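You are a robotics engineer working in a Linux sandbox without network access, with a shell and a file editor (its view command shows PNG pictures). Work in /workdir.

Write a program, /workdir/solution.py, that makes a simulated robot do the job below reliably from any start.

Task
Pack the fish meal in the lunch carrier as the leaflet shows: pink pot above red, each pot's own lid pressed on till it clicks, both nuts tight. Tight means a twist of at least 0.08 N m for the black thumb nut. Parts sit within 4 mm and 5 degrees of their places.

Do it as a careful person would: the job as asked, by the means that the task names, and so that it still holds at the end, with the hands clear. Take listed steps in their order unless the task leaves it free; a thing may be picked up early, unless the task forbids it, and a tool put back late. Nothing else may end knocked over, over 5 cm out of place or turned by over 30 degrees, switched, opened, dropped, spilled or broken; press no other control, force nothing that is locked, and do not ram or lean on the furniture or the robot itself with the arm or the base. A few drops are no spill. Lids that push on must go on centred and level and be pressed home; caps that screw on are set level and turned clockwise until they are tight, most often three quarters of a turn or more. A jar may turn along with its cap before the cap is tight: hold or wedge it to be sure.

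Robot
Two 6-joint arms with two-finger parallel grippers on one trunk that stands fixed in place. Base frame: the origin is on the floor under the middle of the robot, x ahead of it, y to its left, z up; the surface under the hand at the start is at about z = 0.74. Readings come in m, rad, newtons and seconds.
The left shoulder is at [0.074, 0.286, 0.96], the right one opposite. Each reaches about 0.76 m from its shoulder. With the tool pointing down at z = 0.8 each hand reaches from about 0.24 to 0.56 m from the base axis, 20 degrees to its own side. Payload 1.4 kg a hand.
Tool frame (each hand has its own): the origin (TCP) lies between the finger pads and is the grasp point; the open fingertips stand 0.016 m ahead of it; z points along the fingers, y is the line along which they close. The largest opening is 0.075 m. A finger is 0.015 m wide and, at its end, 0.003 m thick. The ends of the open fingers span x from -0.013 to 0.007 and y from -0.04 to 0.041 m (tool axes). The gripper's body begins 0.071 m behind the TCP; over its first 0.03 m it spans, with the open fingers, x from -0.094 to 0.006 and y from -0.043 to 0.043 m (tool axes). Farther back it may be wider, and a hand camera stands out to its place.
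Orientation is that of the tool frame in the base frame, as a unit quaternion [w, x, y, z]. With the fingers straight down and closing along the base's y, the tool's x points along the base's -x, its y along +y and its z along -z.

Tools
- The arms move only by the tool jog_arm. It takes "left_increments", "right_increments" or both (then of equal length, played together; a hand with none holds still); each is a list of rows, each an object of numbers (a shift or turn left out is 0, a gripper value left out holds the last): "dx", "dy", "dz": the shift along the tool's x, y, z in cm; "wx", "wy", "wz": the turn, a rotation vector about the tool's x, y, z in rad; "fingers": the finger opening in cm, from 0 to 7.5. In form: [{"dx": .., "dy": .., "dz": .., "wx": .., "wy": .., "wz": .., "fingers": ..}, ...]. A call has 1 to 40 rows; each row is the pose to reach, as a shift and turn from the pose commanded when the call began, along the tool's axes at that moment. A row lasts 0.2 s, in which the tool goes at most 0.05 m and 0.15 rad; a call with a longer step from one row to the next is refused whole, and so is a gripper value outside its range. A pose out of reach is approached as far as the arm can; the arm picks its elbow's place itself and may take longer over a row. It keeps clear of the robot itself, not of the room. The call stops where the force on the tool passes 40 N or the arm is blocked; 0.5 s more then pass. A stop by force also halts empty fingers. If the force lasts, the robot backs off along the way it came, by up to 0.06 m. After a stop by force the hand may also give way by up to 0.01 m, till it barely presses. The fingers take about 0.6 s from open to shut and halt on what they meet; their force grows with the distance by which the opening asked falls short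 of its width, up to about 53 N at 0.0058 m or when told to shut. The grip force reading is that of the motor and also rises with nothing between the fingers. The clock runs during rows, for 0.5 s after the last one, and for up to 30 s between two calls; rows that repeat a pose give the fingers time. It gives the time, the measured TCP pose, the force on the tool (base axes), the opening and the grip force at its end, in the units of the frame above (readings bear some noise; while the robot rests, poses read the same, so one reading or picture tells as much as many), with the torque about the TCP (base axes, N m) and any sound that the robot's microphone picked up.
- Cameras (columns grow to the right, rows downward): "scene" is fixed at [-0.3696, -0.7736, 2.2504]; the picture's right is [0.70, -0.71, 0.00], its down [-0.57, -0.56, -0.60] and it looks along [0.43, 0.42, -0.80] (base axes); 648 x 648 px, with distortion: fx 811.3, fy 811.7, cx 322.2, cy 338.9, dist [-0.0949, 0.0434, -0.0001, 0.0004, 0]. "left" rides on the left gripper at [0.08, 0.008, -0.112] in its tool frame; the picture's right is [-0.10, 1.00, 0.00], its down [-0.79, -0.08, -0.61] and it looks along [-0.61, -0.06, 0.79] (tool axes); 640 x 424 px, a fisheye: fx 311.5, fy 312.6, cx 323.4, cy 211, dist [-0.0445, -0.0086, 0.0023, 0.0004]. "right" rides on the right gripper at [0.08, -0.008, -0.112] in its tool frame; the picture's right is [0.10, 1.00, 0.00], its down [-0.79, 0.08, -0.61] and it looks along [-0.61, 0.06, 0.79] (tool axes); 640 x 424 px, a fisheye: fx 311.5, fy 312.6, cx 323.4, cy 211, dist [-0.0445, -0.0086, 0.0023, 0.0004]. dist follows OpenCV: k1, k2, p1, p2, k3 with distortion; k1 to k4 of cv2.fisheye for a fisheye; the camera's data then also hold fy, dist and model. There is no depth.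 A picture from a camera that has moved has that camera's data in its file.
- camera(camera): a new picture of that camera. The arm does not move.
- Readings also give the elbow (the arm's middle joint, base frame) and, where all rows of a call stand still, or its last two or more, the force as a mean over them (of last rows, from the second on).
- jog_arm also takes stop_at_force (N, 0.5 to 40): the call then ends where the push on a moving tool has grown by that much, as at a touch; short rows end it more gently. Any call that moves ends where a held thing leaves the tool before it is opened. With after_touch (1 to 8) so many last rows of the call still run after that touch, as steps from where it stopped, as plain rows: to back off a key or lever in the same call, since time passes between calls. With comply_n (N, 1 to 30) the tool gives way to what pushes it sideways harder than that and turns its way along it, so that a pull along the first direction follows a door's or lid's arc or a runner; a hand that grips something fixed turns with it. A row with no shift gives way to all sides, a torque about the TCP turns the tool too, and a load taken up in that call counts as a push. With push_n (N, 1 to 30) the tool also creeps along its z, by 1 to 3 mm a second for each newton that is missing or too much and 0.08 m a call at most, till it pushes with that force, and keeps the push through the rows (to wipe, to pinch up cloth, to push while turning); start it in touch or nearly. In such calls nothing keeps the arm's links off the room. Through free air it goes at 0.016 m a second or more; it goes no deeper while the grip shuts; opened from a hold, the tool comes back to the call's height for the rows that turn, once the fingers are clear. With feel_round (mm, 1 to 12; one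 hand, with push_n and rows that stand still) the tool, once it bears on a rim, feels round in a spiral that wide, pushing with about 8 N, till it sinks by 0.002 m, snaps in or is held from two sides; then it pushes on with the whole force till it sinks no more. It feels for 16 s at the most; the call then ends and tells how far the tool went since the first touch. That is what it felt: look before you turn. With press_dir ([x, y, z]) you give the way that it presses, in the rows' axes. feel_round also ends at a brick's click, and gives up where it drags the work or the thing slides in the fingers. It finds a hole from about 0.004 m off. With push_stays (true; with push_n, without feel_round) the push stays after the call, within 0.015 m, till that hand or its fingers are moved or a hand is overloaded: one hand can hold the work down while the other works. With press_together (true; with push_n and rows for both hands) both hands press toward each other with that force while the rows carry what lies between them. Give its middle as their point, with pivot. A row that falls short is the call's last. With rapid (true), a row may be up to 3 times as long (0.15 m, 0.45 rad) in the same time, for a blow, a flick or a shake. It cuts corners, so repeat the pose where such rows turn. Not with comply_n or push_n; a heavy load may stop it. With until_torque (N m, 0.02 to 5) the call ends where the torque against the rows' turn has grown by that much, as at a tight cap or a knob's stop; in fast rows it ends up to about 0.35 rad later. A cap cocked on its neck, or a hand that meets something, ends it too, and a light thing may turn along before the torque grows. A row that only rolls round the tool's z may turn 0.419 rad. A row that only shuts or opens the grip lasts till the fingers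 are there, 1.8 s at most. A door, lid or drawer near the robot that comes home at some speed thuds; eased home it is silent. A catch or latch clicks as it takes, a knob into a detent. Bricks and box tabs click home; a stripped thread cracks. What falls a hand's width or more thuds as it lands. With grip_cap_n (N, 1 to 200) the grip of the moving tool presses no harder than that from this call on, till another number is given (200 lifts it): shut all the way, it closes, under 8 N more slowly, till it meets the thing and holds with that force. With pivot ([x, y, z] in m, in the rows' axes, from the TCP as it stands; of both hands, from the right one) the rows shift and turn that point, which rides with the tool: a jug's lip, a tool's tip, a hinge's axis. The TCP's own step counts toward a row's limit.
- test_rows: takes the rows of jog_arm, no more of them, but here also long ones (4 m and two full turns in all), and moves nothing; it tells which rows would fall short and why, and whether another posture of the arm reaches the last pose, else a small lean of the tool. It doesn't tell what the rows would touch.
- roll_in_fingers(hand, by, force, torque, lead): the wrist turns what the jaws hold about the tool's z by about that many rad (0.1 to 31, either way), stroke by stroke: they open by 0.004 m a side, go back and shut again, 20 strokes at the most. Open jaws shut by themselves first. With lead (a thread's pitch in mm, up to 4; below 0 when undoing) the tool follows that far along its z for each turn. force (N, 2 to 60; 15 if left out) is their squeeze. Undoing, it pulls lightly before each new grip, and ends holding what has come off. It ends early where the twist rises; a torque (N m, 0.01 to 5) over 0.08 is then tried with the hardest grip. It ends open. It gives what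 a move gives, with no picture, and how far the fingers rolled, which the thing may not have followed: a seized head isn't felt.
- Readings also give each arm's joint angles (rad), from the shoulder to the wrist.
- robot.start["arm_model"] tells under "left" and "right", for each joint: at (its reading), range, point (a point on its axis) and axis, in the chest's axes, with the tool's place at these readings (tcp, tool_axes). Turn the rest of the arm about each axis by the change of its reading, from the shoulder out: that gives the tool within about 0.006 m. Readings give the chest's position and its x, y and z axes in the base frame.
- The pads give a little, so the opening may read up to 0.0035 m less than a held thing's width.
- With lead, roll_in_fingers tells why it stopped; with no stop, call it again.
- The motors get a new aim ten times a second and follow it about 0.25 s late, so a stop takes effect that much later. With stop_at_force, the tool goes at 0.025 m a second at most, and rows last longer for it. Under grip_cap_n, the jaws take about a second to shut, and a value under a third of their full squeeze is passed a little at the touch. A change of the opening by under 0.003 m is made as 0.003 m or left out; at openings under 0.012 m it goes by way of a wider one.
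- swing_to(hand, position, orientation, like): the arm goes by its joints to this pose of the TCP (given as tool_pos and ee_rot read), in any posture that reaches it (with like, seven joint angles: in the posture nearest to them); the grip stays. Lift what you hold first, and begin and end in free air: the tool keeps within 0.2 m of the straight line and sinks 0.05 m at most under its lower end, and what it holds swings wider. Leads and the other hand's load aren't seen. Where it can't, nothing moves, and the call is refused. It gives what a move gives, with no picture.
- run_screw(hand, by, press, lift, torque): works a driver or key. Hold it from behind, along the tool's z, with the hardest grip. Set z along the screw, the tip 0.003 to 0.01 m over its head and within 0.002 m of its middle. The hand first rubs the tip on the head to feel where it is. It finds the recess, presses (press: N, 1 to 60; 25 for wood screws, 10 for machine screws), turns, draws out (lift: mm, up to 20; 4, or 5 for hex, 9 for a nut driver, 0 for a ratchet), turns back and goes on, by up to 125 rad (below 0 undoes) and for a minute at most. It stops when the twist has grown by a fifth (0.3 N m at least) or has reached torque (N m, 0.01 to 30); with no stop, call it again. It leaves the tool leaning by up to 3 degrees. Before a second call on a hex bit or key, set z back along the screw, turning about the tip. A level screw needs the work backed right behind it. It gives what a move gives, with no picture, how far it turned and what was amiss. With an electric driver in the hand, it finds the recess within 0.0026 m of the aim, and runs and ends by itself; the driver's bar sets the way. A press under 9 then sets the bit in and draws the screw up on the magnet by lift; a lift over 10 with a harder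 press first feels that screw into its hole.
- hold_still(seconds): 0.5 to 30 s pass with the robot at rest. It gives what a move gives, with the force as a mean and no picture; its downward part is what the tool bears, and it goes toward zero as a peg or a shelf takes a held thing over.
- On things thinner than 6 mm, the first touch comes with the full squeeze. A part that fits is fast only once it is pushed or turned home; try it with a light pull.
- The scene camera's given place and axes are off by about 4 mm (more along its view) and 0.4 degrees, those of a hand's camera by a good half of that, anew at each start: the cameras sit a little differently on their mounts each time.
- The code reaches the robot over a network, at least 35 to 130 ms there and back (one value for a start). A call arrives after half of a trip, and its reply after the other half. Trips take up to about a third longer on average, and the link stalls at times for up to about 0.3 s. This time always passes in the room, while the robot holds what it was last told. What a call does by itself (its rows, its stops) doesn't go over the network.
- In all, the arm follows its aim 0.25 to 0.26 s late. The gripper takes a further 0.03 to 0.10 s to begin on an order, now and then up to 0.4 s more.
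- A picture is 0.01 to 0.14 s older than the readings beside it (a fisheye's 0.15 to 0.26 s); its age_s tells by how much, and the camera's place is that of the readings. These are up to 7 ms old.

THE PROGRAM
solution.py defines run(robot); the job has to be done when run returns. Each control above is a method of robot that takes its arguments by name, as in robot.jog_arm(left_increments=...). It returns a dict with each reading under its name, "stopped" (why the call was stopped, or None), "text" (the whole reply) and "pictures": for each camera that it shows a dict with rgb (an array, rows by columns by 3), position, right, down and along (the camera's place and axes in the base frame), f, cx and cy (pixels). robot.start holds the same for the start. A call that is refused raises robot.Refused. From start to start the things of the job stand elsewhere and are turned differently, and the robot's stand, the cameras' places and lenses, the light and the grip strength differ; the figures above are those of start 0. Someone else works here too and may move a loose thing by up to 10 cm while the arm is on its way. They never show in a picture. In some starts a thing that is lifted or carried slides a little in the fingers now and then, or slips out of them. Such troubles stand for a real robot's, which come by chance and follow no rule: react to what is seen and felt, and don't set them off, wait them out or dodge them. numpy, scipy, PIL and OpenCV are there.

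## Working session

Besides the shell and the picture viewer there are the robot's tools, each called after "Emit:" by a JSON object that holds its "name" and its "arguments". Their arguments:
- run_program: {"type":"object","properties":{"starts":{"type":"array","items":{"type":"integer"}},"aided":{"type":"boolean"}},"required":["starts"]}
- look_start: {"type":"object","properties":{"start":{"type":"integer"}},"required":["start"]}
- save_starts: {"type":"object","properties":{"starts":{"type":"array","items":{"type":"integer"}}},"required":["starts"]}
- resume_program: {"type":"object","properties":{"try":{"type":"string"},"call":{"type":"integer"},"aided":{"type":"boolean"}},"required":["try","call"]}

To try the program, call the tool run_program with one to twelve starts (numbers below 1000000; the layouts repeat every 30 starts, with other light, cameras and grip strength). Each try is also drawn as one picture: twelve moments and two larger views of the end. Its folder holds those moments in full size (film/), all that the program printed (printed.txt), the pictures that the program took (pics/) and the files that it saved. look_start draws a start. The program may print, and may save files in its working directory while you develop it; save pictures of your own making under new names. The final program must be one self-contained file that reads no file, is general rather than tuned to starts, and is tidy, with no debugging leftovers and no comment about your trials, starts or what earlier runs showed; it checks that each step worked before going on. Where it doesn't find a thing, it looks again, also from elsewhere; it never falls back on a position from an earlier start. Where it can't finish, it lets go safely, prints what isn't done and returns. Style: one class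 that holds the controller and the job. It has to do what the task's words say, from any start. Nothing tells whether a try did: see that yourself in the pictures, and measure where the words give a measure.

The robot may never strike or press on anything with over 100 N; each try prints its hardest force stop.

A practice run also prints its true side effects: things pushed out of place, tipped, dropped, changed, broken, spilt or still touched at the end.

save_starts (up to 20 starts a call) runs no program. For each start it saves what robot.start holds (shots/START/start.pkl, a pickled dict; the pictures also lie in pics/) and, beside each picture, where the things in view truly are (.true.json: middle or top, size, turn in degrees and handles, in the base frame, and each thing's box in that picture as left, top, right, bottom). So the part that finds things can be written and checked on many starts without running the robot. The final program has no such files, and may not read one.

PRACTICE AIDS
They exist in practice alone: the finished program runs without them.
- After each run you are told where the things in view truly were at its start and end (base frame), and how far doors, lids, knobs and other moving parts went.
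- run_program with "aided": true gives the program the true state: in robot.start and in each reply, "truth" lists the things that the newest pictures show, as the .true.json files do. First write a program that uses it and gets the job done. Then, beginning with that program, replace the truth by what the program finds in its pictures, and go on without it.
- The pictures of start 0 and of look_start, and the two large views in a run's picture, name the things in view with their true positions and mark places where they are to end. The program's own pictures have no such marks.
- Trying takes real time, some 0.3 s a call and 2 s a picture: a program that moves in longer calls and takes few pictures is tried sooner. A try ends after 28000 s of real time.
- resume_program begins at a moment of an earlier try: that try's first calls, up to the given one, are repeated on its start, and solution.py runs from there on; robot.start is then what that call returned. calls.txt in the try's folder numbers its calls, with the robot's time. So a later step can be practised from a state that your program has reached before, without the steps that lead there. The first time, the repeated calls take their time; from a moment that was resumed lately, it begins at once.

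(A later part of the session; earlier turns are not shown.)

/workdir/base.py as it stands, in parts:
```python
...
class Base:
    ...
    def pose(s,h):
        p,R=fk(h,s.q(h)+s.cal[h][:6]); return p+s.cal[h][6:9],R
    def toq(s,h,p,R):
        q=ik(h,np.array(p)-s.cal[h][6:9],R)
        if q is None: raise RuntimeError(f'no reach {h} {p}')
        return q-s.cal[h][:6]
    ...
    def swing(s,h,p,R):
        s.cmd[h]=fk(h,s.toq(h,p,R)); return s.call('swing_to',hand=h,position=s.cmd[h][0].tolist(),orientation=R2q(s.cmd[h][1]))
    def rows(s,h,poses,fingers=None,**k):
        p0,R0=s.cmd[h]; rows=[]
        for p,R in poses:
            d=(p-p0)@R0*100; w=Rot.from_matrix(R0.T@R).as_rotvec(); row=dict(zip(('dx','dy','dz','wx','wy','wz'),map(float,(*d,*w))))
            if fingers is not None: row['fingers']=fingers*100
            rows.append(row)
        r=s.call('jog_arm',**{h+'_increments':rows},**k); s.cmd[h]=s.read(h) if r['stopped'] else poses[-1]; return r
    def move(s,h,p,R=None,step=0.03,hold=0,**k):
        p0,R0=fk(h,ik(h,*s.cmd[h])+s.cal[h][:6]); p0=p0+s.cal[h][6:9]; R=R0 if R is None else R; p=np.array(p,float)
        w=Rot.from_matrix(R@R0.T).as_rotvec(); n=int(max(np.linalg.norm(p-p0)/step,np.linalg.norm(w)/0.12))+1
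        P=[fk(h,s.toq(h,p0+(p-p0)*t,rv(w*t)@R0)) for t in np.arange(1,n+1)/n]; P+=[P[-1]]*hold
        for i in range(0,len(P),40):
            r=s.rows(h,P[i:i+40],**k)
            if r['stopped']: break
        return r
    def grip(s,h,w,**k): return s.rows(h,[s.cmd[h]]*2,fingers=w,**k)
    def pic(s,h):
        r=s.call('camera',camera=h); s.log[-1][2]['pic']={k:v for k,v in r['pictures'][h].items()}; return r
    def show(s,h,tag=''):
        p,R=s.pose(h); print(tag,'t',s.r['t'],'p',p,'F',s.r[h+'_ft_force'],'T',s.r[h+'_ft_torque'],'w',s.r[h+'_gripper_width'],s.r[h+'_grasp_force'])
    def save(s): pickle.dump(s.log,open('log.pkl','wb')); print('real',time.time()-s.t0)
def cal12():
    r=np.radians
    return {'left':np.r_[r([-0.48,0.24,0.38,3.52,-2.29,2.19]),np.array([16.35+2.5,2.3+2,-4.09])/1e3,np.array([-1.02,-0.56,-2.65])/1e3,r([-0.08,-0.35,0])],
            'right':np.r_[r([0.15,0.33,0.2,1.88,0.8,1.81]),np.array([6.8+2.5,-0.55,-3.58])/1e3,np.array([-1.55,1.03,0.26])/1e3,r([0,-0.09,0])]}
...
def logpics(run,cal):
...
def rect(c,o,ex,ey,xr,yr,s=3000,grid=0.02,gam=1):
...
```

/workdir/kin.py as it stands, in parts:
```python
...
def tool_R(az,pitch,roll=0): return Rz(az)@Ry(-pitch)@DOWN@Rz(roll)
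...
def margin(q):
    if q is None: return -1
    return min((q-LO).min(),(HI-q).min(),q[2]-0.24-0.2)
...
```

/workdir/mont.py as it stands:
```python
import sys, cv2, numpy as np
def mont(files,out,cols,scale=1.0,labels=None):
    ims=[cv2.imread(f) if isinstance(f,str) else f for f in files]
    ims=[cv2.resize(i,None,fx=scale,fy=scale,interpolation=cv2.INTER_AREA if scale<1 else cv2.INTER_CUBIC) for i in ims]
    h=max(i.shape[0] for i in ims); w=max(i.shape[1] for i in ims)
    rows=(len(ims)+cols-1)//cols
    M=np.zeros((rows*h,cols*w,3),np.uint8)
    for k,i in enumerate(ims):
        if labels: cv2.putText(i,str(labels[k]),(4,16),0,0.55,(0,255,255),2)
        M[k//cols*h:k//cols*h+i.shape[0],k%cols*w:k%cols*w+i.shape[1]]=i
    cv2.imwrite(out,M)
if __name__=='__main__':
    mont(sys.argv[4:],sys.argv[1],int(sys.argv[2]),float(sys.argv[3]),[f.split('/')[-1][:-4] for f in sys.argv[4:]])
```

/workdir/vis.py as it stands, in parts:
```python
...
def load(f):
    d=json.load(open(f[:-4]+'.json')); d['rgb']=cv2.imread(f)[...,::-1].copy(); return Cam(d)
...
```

View /workdir/tmp/a.png

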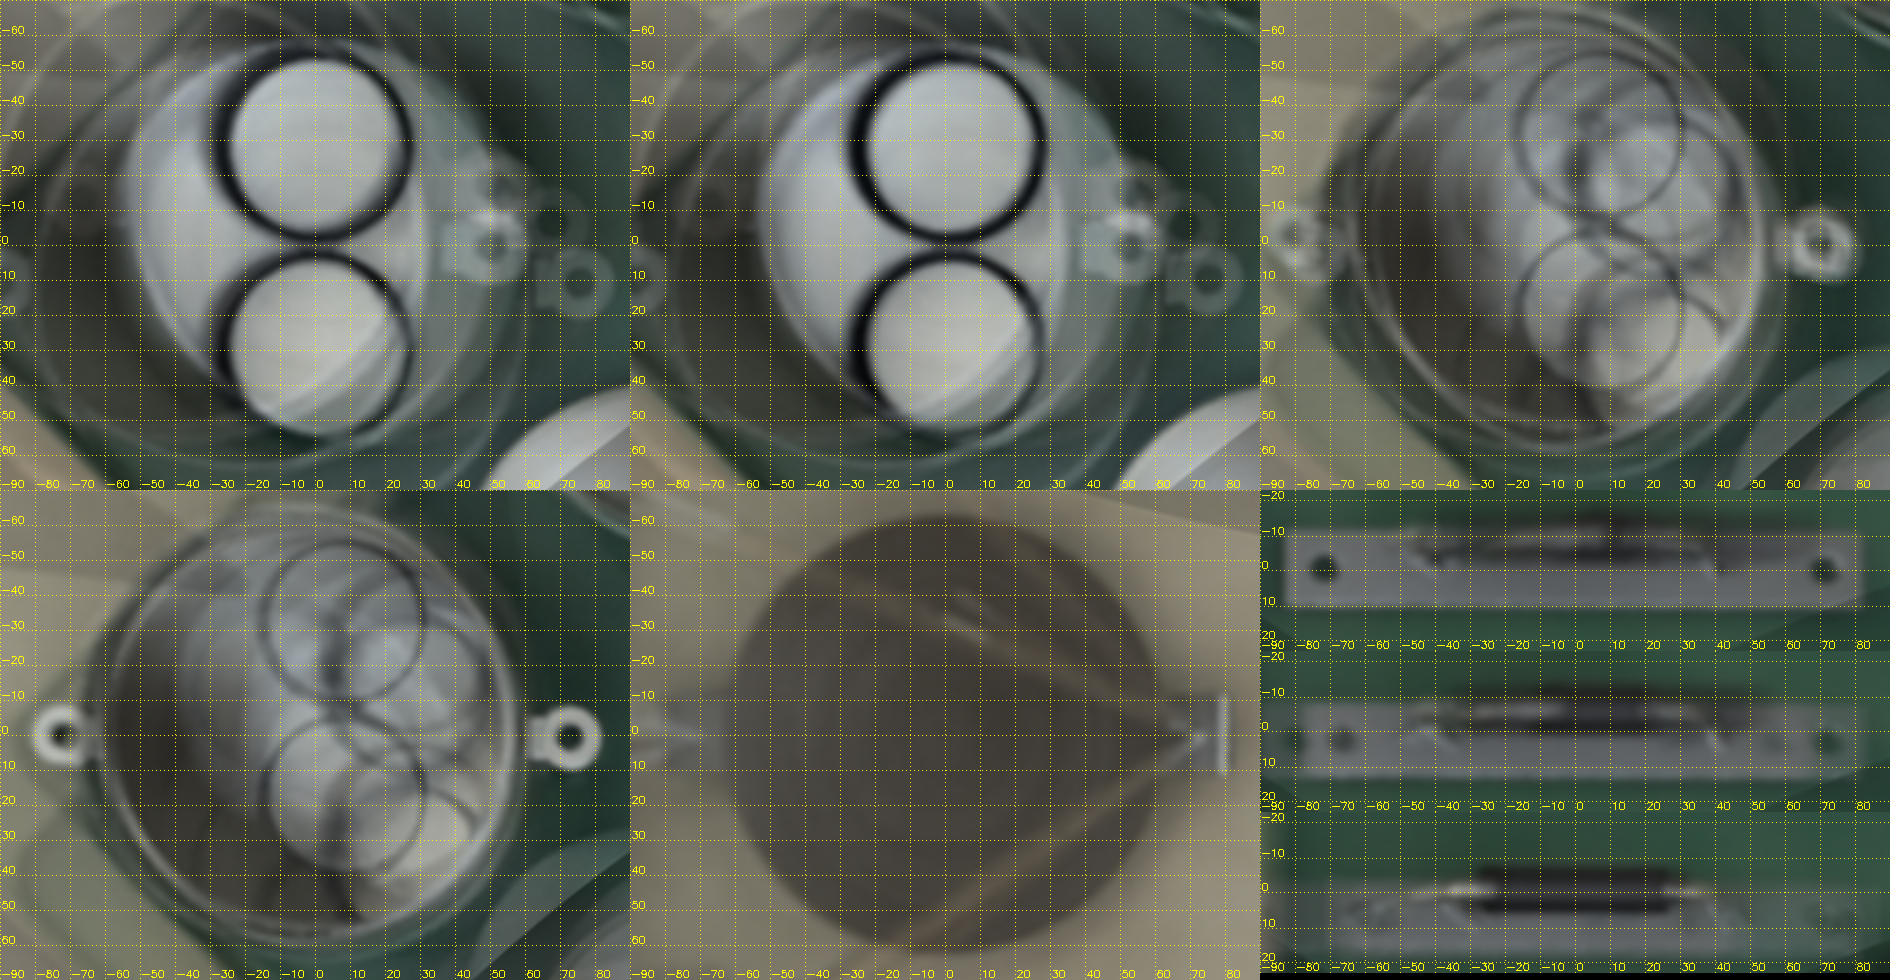

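```bash
cd /workdir; tail -3 runs/007_start12/calls.txt
cat > exp.py <<'E'
from base import *
class X(Base):
    def tr(s,name,near=None,r=None):
        T=[t for t in (r or s.last)['truth'] if name in t['name']]
        if near is not None: T.sort(key=lambda t:np.linalg.norm(np.array(t['centre'][:2])-near[:2]))
        return T[0] if T else None
    def call(s,name,**k):
        s.last=super().call(name,**k); return s.last
    def pt(s,name,near=None):
        t=s.tr(name,near); print('   ',name,t and (t['centre'],t['yaw'],t['tilt'],t['foot_top_z'])); return t
    def fine(s,h,p,R=None,tol=0.0006,n=6):
        p=np.array(p,float); c=getattr(s,'c',{}).get(h,np.zeros(3))
        for i in range(n):
            s.move(h,p+c,R); e=p-s.pose(h)[0]
            if np.linalg.norm(e)<tol: break
            c=c+0.7*e
        s.c={h:c}; print('    fine',i,e*1e3,c*1e3)
def u(a): return np.array([np.cos(a),np.sin(a),0])
E
cat > solution.py <<'E'
import sys; sys.path.insert(0,'/workdir')
from exp import *
def run(robot):
  b=X(robot,cal12()); h='left'; d=np.radians
  try:
    b.swing('right',[0.3,-0.25,1.0],tool_R(0.3,0.1))
    hd=d(-19); R=tool_R(hd,d(20)); g=np.array([0.472,0.404,0.79])+0.0603*u(hd-np.pi/2)
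    b.swing(h,g+[0,0,0.07],R); b.grip(h,0.02); b.pic(h); b.pt('rice')
    b.move(h,g,step=0.015); b.fine(h,g,tol=0.001); b.pic(h); b.pt('rice'); b.grip(h,0); b.show(h); b.pt('rice')
    b.move(h,g+[0,0,0.06],step=0.015,hold=2); b.show(h); b.pt('rice'); b.pic(h); b.pt('rice')
    b.move(h,[0.42,0.25,0.99]); F=np.array([0.36,0,0]); hd=d(-24); R=tool_R(hd,d(20)); g=F+0.0603*u(hd-np.pi/2)
    b.move(h,g+[0,0,0.99],R,hold=2); b.pic(h); t=b.pt('rice'); b.pt('frame'); b.show(h)
    b.swing('right',[0.33,-0.19,0.97],tool_R(d(60),d(10)))
    b.fine(h,g+[0,0,0.945]); b.pic(h); t=b.pt('rice'); b.pic('right'); b.show(h)
    b.swing('right',[0.26,-0.14,0.92],tool_R(d(40),d(15))); b.pic('right')
  finally: b.save()
E
```

```text
74 58.6 s jog_arm
75 59.8 s jog_arm
76 59.8 s camera
```

Emit:
{"name": "resume_program", "arguments": {"try": "007_start12", "call": 75, "aided": true}}

```text
start 12: the program crashed; ended at 76 s after 16 calls; force stops 0; side effects: tier rice is still touched; picture: runs/008_start12/film.png
truly, at the start (base frame, m): carrier frame middle [0.463, -0.008, 0.833], turned 177.0 degrees; rice tier middle [0.472, 0.404, 0.769], turned -49.0 degrees; cup tier middle [0.462, 0.263, 0.769], turned -49.0 degrees; cup tier middle [0.313, 0.416, 0.769], turned -49.0 degrees; red dip pot middle [0.507, -0.303, 0.76], turned -90.0 degrees; yellow dip pot middle [0.606, -0.275, 0.756], turned -162.0 degrees; pink dip pot middle [0.462, -0.37, 0.76], turned -90.0 degrees; green dip pot middle [0.462, -0.237, 0.76], turned -90.0 degrees; round carrier cover middle [0.303, 0.274, 0.754], turned -94.0 degrees; carrier handle middle [0.277, -0.23, 0.765], turned -90.0 degrees; red dip lid middle [0.367, -0.237, 0.749], turned -90.0 degrees; yellow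 dip lid middle [0.367, -0.37, 0.749], turned -90.0 degrees; pink dip lid middle [0.412, -0.17, 0.749], turned -90.0 degrees; green dip lid middle [0.412, -0.303, 0.749], turned -90.0 degrees; black thumb nut middle [0.196, -0.247, 0.747], turned -157.0 degrees; black thumb nut middle [0.257, -0.37, 0.751], turned -90.0 degrees
truly, at the end (base frame, m): carrier frame middle [0.36, 0.0, 0.833], turned 126.0 degrees; rice tier middle [0.355, -0.004, 0.956], turned -58.0 degrees; cup tier middle [0.462, 0.263, 0.769], turned -49.0 degrees; cup tier middle [0.313, 0.416, 0.769], turned -49.0 degrees; red dip pot middle [0.507, -0.303, 0.76], turned -90.0 degrees; yellow dip pot middle [0.606, -0.275, 0.756], turned -162.0 degrees; pink dip pot middle [0.462, -0.37, 0.76], turned -90.0 degrees; green dip pot middle [0.462, -0.237, 0.76], turned -90.0 degrees; round carrier cover middle [0.303, 0.274, 0.754], turned -94.0 degrees; carrier handle middle [0.277, -0.23, 0.765], turned -90.0 degrees; red dip lid middle [0.367, -0.237, 0.749], turned -90.0 degrees; yellow dip lid middle [0.367, -0.37, 0.749], turned -90.0 degrees; pink dip lid middle [0.412, -0.17, 0.749], turned -90.0 degrees; green dip lid middle [0.412, -0.303, 0.749], turned -90.0 degrees; black thumb nut middle [0.196, -0.247, 0.747], turned -157.0 degrees; black thumb nut middle [0.257, -0.37, 0.751], turned -90.0 degrees
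    rice ([0.472, 0.404, 0.769], -49.0, 0, [0.744, 0.794])
    fine 2 [-0.1316 -0.2731 -0.1907] [-0.7732 -0.4633 -3.6295]
    rice ([0.472, 0.404, 0.769], -49.0, 0, [0.744, 0.794])
 t 68.7 p [0.4523 0.3482 0.7901] F [-1.1, 0.4, 0.9] T [0.01, -0.18, 0.06] w 0.0027 55.9
    rice ([0.474, 0.402, 0.769], -52.0, 0, [0.744, 0.794])
 t 70.6 p [0.4398 0.3449 0.8352] F [-0.2, 0.3, -4.8] T [-0.14, 0.06, 0.01] w 0.0027 56.0
    rice ([0.459, 0.398, 0.809], -52.0, 5, [0.778, 0.84])
    rice ([0.459, 0.398, 0.809], -52.0, 5, [0.778, 0.84])
    rice ([0.355, -0.004, 0.956], -58.0, 3, [0.927, 0.985])
    frame ([0.36, 0.0, 0.833], 126.0, 0, [0.74, 0.927])
 t 75.6 p [ 0.3302 -0.0573  0.9787] F [-0.4, 1.6, -4.4] T [-0.23, 0.1, 0.01] w 0.0027 55.7
real 42.684441804885864
Traceback (most recent call last):
  File "solution.py", line 13, in run
    b.swing('right',[0.33,-0.19,0.97],tool_R(d(60),d(10)))
    ~~~~~~~^^^^^^^^^^^^^^^^^^^^^^^^^^^^^^^^^^^^^^^^^^^^^^^
  File "/workdir/base.py", line 25, in swing
    s.cmd[h]=fk(h,s.toq(h,p,R)); return s.call('swing_to',hand=h,position=s.cmd[h][0].tolist(),orientation=R2q(s.cmd[h][1]))
                                        ~~~~~~^^^^^^^^^^^^^^^^^^^^^^^^^^^^^^^^^^^^^^^^^^^^^^^^^^^^^^^^^^^^^^^^^^^^^^^^^^^^^^
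  File "/workdir/exp.py", line 8, in call
    s.last=super().call(name,**k); return s.last
           ~~~~~~~~~~~~^^^^^^^^^^
  File "/workdir/base.py", line 19, in call
    r=getattr(s.robot,name)(**k); s.log.append((name,k,{a:b for a,b in r.items() if a!='pictures'}))
Refused: it found no way there; nothing moved
```

```bash
cd /workdir; python - <<'E'
from exp import *
from mont import mont
C=logpics('008_start12',cal12())
mont([c.rgb[::-1,::-1,::-1].copy() for c in C],'tmp/a.png',2,1.3)
print(margin(ik('right',np.array([0.33,-0.19,0.97]),tool_R(np.radians(60),np.radians(10)))))
h='left'
for n,k,r in pickle.load(open('runs/008_start12/log.pkl','rb')):
    if 't' not in r: continue
    q=ik(h,np.array(r[h+'_tool_pos']),q2R(r[h+'_ee_rot']))
    if n=='swing_to':
        if k['hand']!=h: continue
        p,R=np.array(k['position']),q2R(k['orientation'])
    else:
        w=k['left_increments'][-1]; p=p+R@[w['dx'],w['dy'],w['dz']]/100; R=R@rv([w['wx'],w['wy'],w['wz']])
    pp,RR,P,A=fk(h,q,True); com=pp+0.06*RR[:,1]; tau=np.array([np.cross(com-P[j],[0,0,-1])@A[j] for j in range(6)])
    print(n,np.round((q-ik(h,p,R))*1e3,1),np.round(tau,3),r[h+'_ft_force'],np.round(np.degrees(Rot.from_matrix(RR@R.T).as_rotvec()),1))
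E
```

```text
0.38058339889010107
swing_to [ 0.7  0.4 -3.1 -2.1  0.9 -3.1] [ 0.     0.404  0.316  0.084 -0.05   0.027] [-1.3, -0.8, 1.2] [ 0.1 -0.3 -0.2]
jog_arm [-0.1 -0.8  0.  -1.  -2.3 -1.5] [ 0.     0.402  0.315  0.083 -0.05   0.027] [-0.1, -0.3, -0.5] [-0.1 -0.1 -0.1]
jog_arm [-2.  -8.8 -2.7  5.5 -2.2 -3.1] [ 0.     0.404  0.284  0.084 -0.05   0.027] [-0.3, -0.5, 0.6] [-0.  -0.4 -0.1]
jog_arm [-1.5 -8.3 -4.5  8.6 -1.5 -2.9] [ 0.     0.404  0.284  0.084 -0.05   0.027] [-0.4, -0.2, 1.0] [ 0.  -0.3 -0.1]
jog_arm [ -1.6 -11.3  -1.2   6.7  -2.4  -4.7] [ 0.     0.403  0.283  0.084 -0.05   0.027] [-0.2, -1.3, 0.7] [ 0.  -0.4 -0.2]
jog_arm [ -2.2 -10.3  -1.6   6.2  -2.6  -5.3] [ 0.     0.403  0.282  0.084 -0.05   0.027] [-0.2, 0.2, 0.1] [ 0.  -0.4 -0.2]
jog_arm [-2.4 -8.8 -4.2  9.9  2.2 -6.6] [ 0.     0.403  0.282  0.084 -0.051  0.027] [-1.1, 0.4, 0.9] [ 0.3 -0.2 -0.2]
jog_arm [ 0.5 28.9 16.8 14.1 -1.   1.5] [ 0.     0.39   0.291  0.069 -0.051  0.022] [-0.2, 0.3, -4.8] [-0.5  3.4  0. ]
jog_arm [ -2.8  28.4  14.   16.9 -26.5  -0.6] [ 0.     0.348  0.309  0.056 -0.056  0.022] [-1.1, 0.2, -4.7] [-0.8  3.6 -0.4]
jog_arm [  3.   15.1  17.9  -7.  -23.6   8.4] [ 0.     0.405  0.263  0.015 -0.06   0.023] [-0.4, 1.6, -4.4] [ 0.4  2.  -0.2]
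```

View /workdir/tmp/a.png

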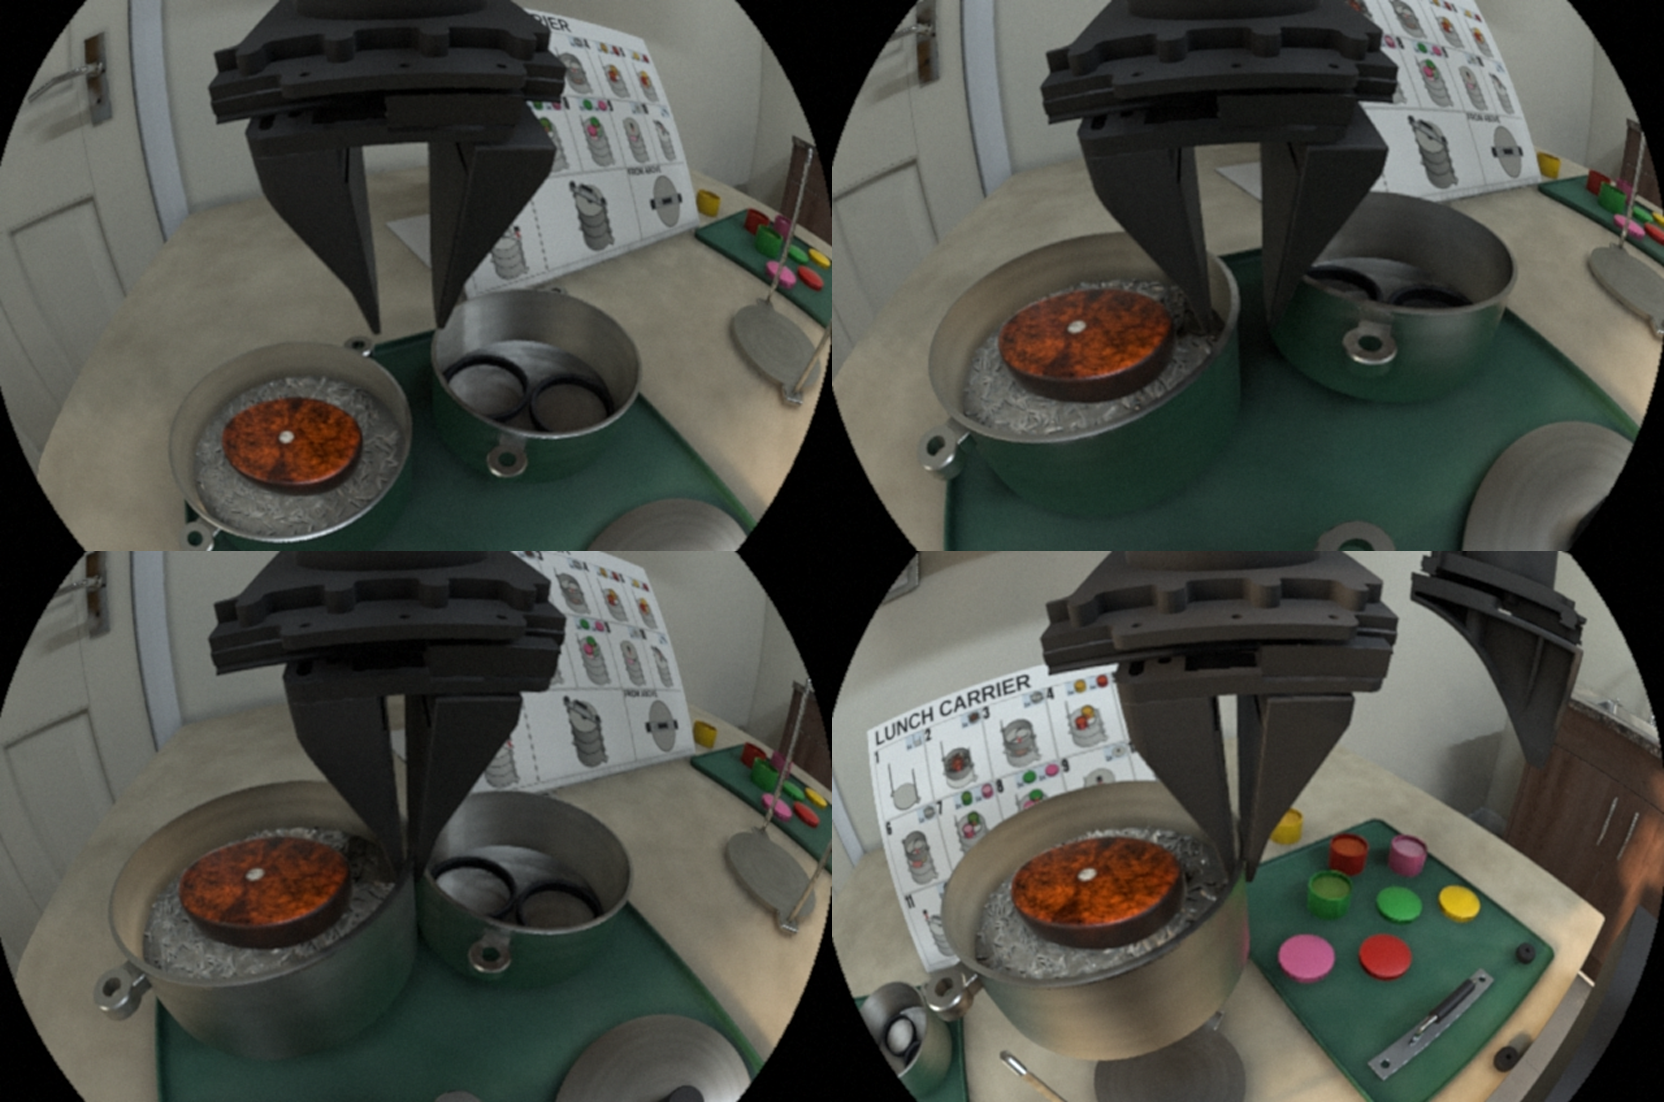

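```bash
cd /workdir
cat > exp.py <<'E'
from base import *
KP=np.array([80,80,80,15,10,10.])
class X(Base):
    def __init__(s,robot,cal):
        super().__init__(robot,cal); s.bias={h:np.zeros(6) for h in SG}; s.load={h:(0,np.zeros(3)) for h in SG}; s.aim={h:s.pose(h) for h in SG}; s.last=robot.start
    def state(s,f):
        s.cmd,s.bias,s.load,s.aim=pickle.load(open(f'/workdir/runs/{f}/state.pkl','rb'))
    def save(s): super().save(); pickle.dump((s.cmd,s.bias,s.load,s.aim),open('state.pkl','wb'))
    def tr(s,name,near=None,r=None):
        T=[t for t in (r or s.last)['truth'] if name in t['name']]
        if near is not None: T.sort(key=lambda t:np.linalg.norm(np.array(t['centre'][:2])-near[:2]))
        return T[0] if T else None
    def call(s,name,**k):
        s.last=super().call(name,**k); return s.last
    def pt(s,name,near=None):
        t=s.tr(name,near); print('   ',name,t and (t['centre'],t['yaw'],t['tilt'],t['foot_top_z'])); return t
    def qc(s,h,p,R):
        q=s.toq(h,p,R); pp,RR,P,A=fk(h,q,True); w,c=s.load[h]
        return q+s.bias[h]+np.einsum('ij,ij->i',np.cross(pp+RR@c-P,[0,0,w]),A)/KP
    def swing(s,h,p,R):
        s.bias[h]=np.zeros(6); s.aim[h]=(np.array(p,float),R); s.cmd[h]=fk(h,s.qc(h,p,R)); return s.call('swing_to',hand=h,position=s.cmd[h][0].tolist(),orientation=R2q(s.cmd[h][1]))
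    def move(s,h,p,R=None,step=0.03,hold=0,turn=0.11,**k):
        p0,R0=s.aim[h]; R=R0 if R is None else R; p=np.array(p,float)
        w=Rot.from_matrix(R@R0.T).as_rotvec(); n=int(max(np.linalg.norm(p-p0)/step,np.linalg.norm(w)/turn))+1
        P=[fk(h,s.qc(h,p0+(p-p0)*t,rv(w*t)@R0)) for t in np.arange(1,n+1)/n]; P+=[P[-1]]*hold; s.aim[h]=(p,R)
        for i in range(0,len(P),40):
            r=s.rows(h,P[i:i+40],**k)
            if r['stopped']: s.aim[h]=s.pose(h); break
        return r
    def err(s,h):
        p,R=s.pose(h); return s.aim[h][0]-p,Rot.from_matrix(s.aim[h][1]@R.T).as_rotvec()
    def fine(s,h,p,R=None,tol=0.0007,n=6,**k):
        for i in range(n):
            s.move(h,p,R,**k); e,w=s.err(h)
            if np.linalg.norm(e)<tol and np.linalg.norm(w)<tol*12: break
            if i<n-1: s.bias[h]=s.bias[h]+0.65*(s.toq(h,*s.aim[h])-s.q(h))
        print('    fine',i,(e*1e3).round(1),np.degrees(w).round(1),(s.bias[h]*1e3).round())
    def se(s,h,tag=''):
        e,w=s.err(h); print('  ',tag,'z %.4f'%s.pose(h)[0][2],'err',(e*1e3).round(1),np.degrees(w).round(1),'F',s.r[h+'_ft_force'],'T',s.r[h+'_ft_torque'],'w',s.r[h+'_gripper_width'],s.r[h+'_grasp_force'])
def u(a): return np.array([np.cos(a),np.sin(a),0])
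Z=np.array([0,0,1.]); d=np.radians
def tier(b,name,at,level,weight,yaw=-49,obs=True):
    h='left'; hd=d(yaw+30); R=tool_R(hd,d(20)); g=np.array([*at,0.79])+0.0603*u(hd-np.pi/2)
    b.swing(h,g+0.09*Z,R); b.grip(h,0.018); b.pic(h); b.pt(name,g)
    b.fine(h,g,tol=0.001,step=0.02); b.grip(h,0); b.pt(name,g)
    b.load[h]=(weight,np.array([0,0.06,0.02])); b.move(h,g+0.06*Z,step=0.015); b.se(h); b.pic(h); b.pt(name,g)
    b.move(h,[0.40,0.25,0.99]); f=b.tr('frame') or {'centre':[.36,0],'yaw':126}; F=np.array([*f['centre'][:2],0]); hd=d(f['yaw']-180+30); R=tool_R(hd,d(20)); g=F+0.0603*u(hd-np.pi/2)
    b.move(h,g+0.99*Z,R); g[2]=0.944; b.fine(h,g); b.pic(h)
    for k in range(3):
        t=b.pt(name,F); p,R=b.pose(h); c=np.array(t['centre']); dy=d((f['yaw']-t['yaw']+90)%180-90)
        if k and np.abs((F-c)[:2]).max()<0.0005 and abs(dy)<0.01: break
        g=np.r_[F[:2],0.919]+Rz(dy)@(p-c); b.fine(h,g,Rz(dy)@b.aim[h][1])
    b.pic(h)
    if obs:
      for p,R in (([0.30,-0.25,0.96],tool_R(d(70),d(25))),([0.42,-0.24,0.95],tool_R(d(90),d(15))),([0.27,-0.22,0.88],tool_R(d(55),d(40)))):
        try: b.swing('right',p,R); b.call('hold_still',seconds=0.5); b.pic('right')
        except Exception as e: print(e)
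      b.swing('right',[0.30,-0.25,0.96],tool_R(d(70),d(25)))
    for dz in (0.003,0.006,0.009,0.014):
        b.move(h,g-dz*Z); b.se(h); b.pt(name,F)
    b.pic(h); b.pic('right')
    if b.err(h)[0][2]<-0.005: raise RuntimeError('blocked')
    zf=0.744+0.046+0.047*level
    for z in np.linspace(g[2]-0.014,zf+0.008,4)[1:]:
        b.move(h,[g[0],g[1],z],step=0.01,stop_at_force=8); b.se(h); b.pt(name,F); b.pt('frame')
    b.move(h,[g[0],g[1],zf-0.004],step=0.005); b.se(h); b.pt(name,F)
    b.load[h]=(0,np.zeros(3)); b.move(h,b.pose(h)[0]); b.se(h); b.grip(h,0.014); b.pt(name,F); b.move(h,[g[0],g[1],0.97]); b.pic(h); b.pt(name,F); b.pt('frame')
E
cat > solution.py <<'E'
import sys; sys.path.insert(0,'/workdir')
from exp import *
def run(robot):
  b=X(robot,cal12())
  try:
    b.swing('right',[0.3,-0.28,1.0],tool_R(0.3,0.1))
    tier(b,'rice',[0.472,0.404],0,4.3)
    tier(b,'cup tier',[0.462,0.263],1,1.8)
  finally: b.save()
E
```

```text
(no output)
```

Emit:
{"name": "resume_program", "arguments": {"try": "007_start12", "call": 75, "aided": true}}

```text
start 12: the program crashed; ended at 124 s after 67 calls; force stops 0; side effects: none; picture: runs/009_start12/film.png
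truly, at the start (base frame, m): carrier frame middle [0.463, -0.008, 0.833], turned 177.0 degrees; rice tier middle [0.472, 0.404, 0.769], turned -49.0 degrees; cup tier middle [0.462, 0.263, 0.769], turned -49.0 degrees; cup tier middle [0.313, 0.416, 0.769], turned -49.0 degrees; red dip pot middle [0.507, -0.303, 0.76], turned -90.0 degrees; yellow dip pot middle [0.606, -0.275, 0.756], turned -162.0 degrees; pink dip pot middle [0.462, -0.37, 0.76], turned -90.0 degrees; green dip pot middle [0.462, -0.237, 0.76], turned -90.0 degrees; round carrier cover middle [0.303, 0.274, 0.754], turned -94.0 degrees; carrier handle middle [0.277, -0.23, 0.765], turned -90.0 degrees; red dip lid middle [0.367, -0.237, 0.749], turned -90.0 degrees; yellow dip lid middle [0.367, -0.37, 0.749], turned -90.0 degrees; pink dip lid middle [0.412, -0.17, 0.749], turned -90.0 degrees; green dip lid middle [0.412, -0.303, 0.749], turned -90.0 degrees; black thumb nut middle [0.196, -0.247, 0.747], turned -157.0 degrees; black thumb nut middle [0.257, -0.37, 0.751], turned -90.0 degrees
truly, at the end (base frame, m): carrier frame middle [0.364, -0.006, 0.833], turned 132.0 degrees; rice tier middle [0.364, -0.006, 0.773], turned -48.0 degrees; cup tier middle [0.452, 0.291, 0.769], turned -48.0 degrees; cup tier middle [0.313, 0.416, 0.769], turned -49.0 degrees; red dip pot middle [0.507, -0.303, 0.76], turned -90.0 degrees; yellow dip pot middle [0.606, -0.275, 0.756], turned -162.0 degrees; pink dip pot middle [0.462, -0.37, 0.76], turned -90.0 degrees; green dip pot middle [0.462, -0.237, 0.76], turned -90.0 degrees; round carrier cover middle [0.303, 0.274, 0.754], turned -94.0 degrees; carrier handle middle [0.277, -0.23, 0.765], turned -90.0 degrees; red dip lid middle [0.367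, -0.237, 0.749], turned -90.0 degrees; yellow dip lid middle [0.367, -0.37, 0.749], turned -90.0 degrees; pink dip lid middle [0.412, -0.17, 0.749], turned -90.0 degrees; green dip lid middle [0.412, -0.303, 0.749], turned -90.0 degrees; black thumb nut middle [0.196, -0.247, 0.747], turned -157.0 degrees; black thumb nut middle [0.257, -0.37, 0.751], turned -90.0 degrees
d): the force on the tool changed by as much as was asked; the commanded pose now lies on the row's line, as far along as the tool got"]
    z 0.8411 err [0. 0. 0.] [0. 0. 0.] F [0.0, 0.8, -1.3] T [-0.27, -0.12, 0.04] w 0.0027 56.0
    rice ([0.362, -0.004, 0.818], -54.0, 3, [0.788, 0.847])
    frame ([0.362, -0.002, 0.834], 126.0, 1, [0.739, 0.93])
    z 0.8003 err [ -1.5   3.4 -14.3] [ 0.6  0.8 -0.3] F [-2.1, 0.5, 2.4] T [-0.03, -0.3, 0.12] w 0.0027 56.2
    rice ([0.363, -0.004, 0.778], -54.0, 3, [0.749, 0.807])
    z 0.8008 err [ 1.6  1.2 -0.5] [ 0.3  0.4 -0.2] F [-2.4, 3.2, -1.2] T [-0.2, -0.31, -0.02] w 0.0027 56.0
    rice ([0.364, -0.006, 0.773], -48.0, 0, [0.748, 0.798])
    rice ([0.364, -0.006, 0.773], -48.0, 0, [0.748, 0.798])
    frame ([0.364, -0.006, 0.833], 132.0, 0, [0.74, 0.927])
    cup tier ([0.462, 0.263, 0.769], -49.0, 0, [0.744, 0.794])
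    fine 2 [ 0.  -0.4 -0.4] [-0.   0.2 -0. ] [ 1.  7. -4.  3. -2.  3.]
    cup tier ([0.452, 0.291, 0.769], -48.0, 0, [0.744, 0.794])
    z 0.8494 err [-3.5  0.1  0.6] [-0.3  0.7  0.1] F [0.2, 0.0, -1.2] T [-0.02, -0.07, 0.03] w 0.0 42.9
    cup tier ([0.452, 0.291, 0.769], -48.0, 0, [0.744, 0.794])
    fine 5 [ 0.1  0.  -0.5] [ 0.1 -0.  -0.2] [ -2.   7.  11.  -1. -16.   4.]
    cup tier ([0.452, 0.291, 0.769], -48.0, 0, [0.744, 0.794])
real 168.19123339653015
Traceback (most recent call last):
  File "solution.py", line 8, in run
    tier(b,'cup tier',[0.462,0.263],1,1.8)
    ~~~~^^^^^^^^^^^^^^^^^^^^^^^^^^^^^^^^^^
  File "/workdir/exp.py", line 52, in tier
    g=np.r_[F[:2],0.919]+Rz(dy)@(p-c); b.fine(h,g,Rz(dy)@b.aim[h][1])
                                       ~~~~~~^^^^^^^^^^^^^^^^^^^^^^^^
  File "/workdir/exp.py", line 34, in fine
    s.move(h,p,R,**k); e,w=s.err(h)
    ~~~~~~^^^^^^^^^^^
  File "/workdir/exp.py", line 25, in move
    P=[fk(h,s.qc(h,p0+(p-p0)*t,rv(w*t)@R0)) for t in np.arange(1,n+1)/n]; P+=[P[-1]]*hold; s.aim[h]=(p,R)
            ~~~~^^^^^^^^^^^^^^^^^^^^^^^^^^
  File "/workdir/exp.py", line 18, in qc
    q=s.toq(h,p,R); pp,RR,P,A=fk(h,q,True); w,c=s.load[h]
  File "/workdir/base.py", line 16, in toq
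    if q is None: raise RuntimeError(f'no reach {h} {p}')
                  ^^^^^^^^^^^^^^^^^^^^^^^^^^^^^^^^^^^^^^^
RuntimeError: no reach left [ 0.3233 -0.1376  0.9816]
```

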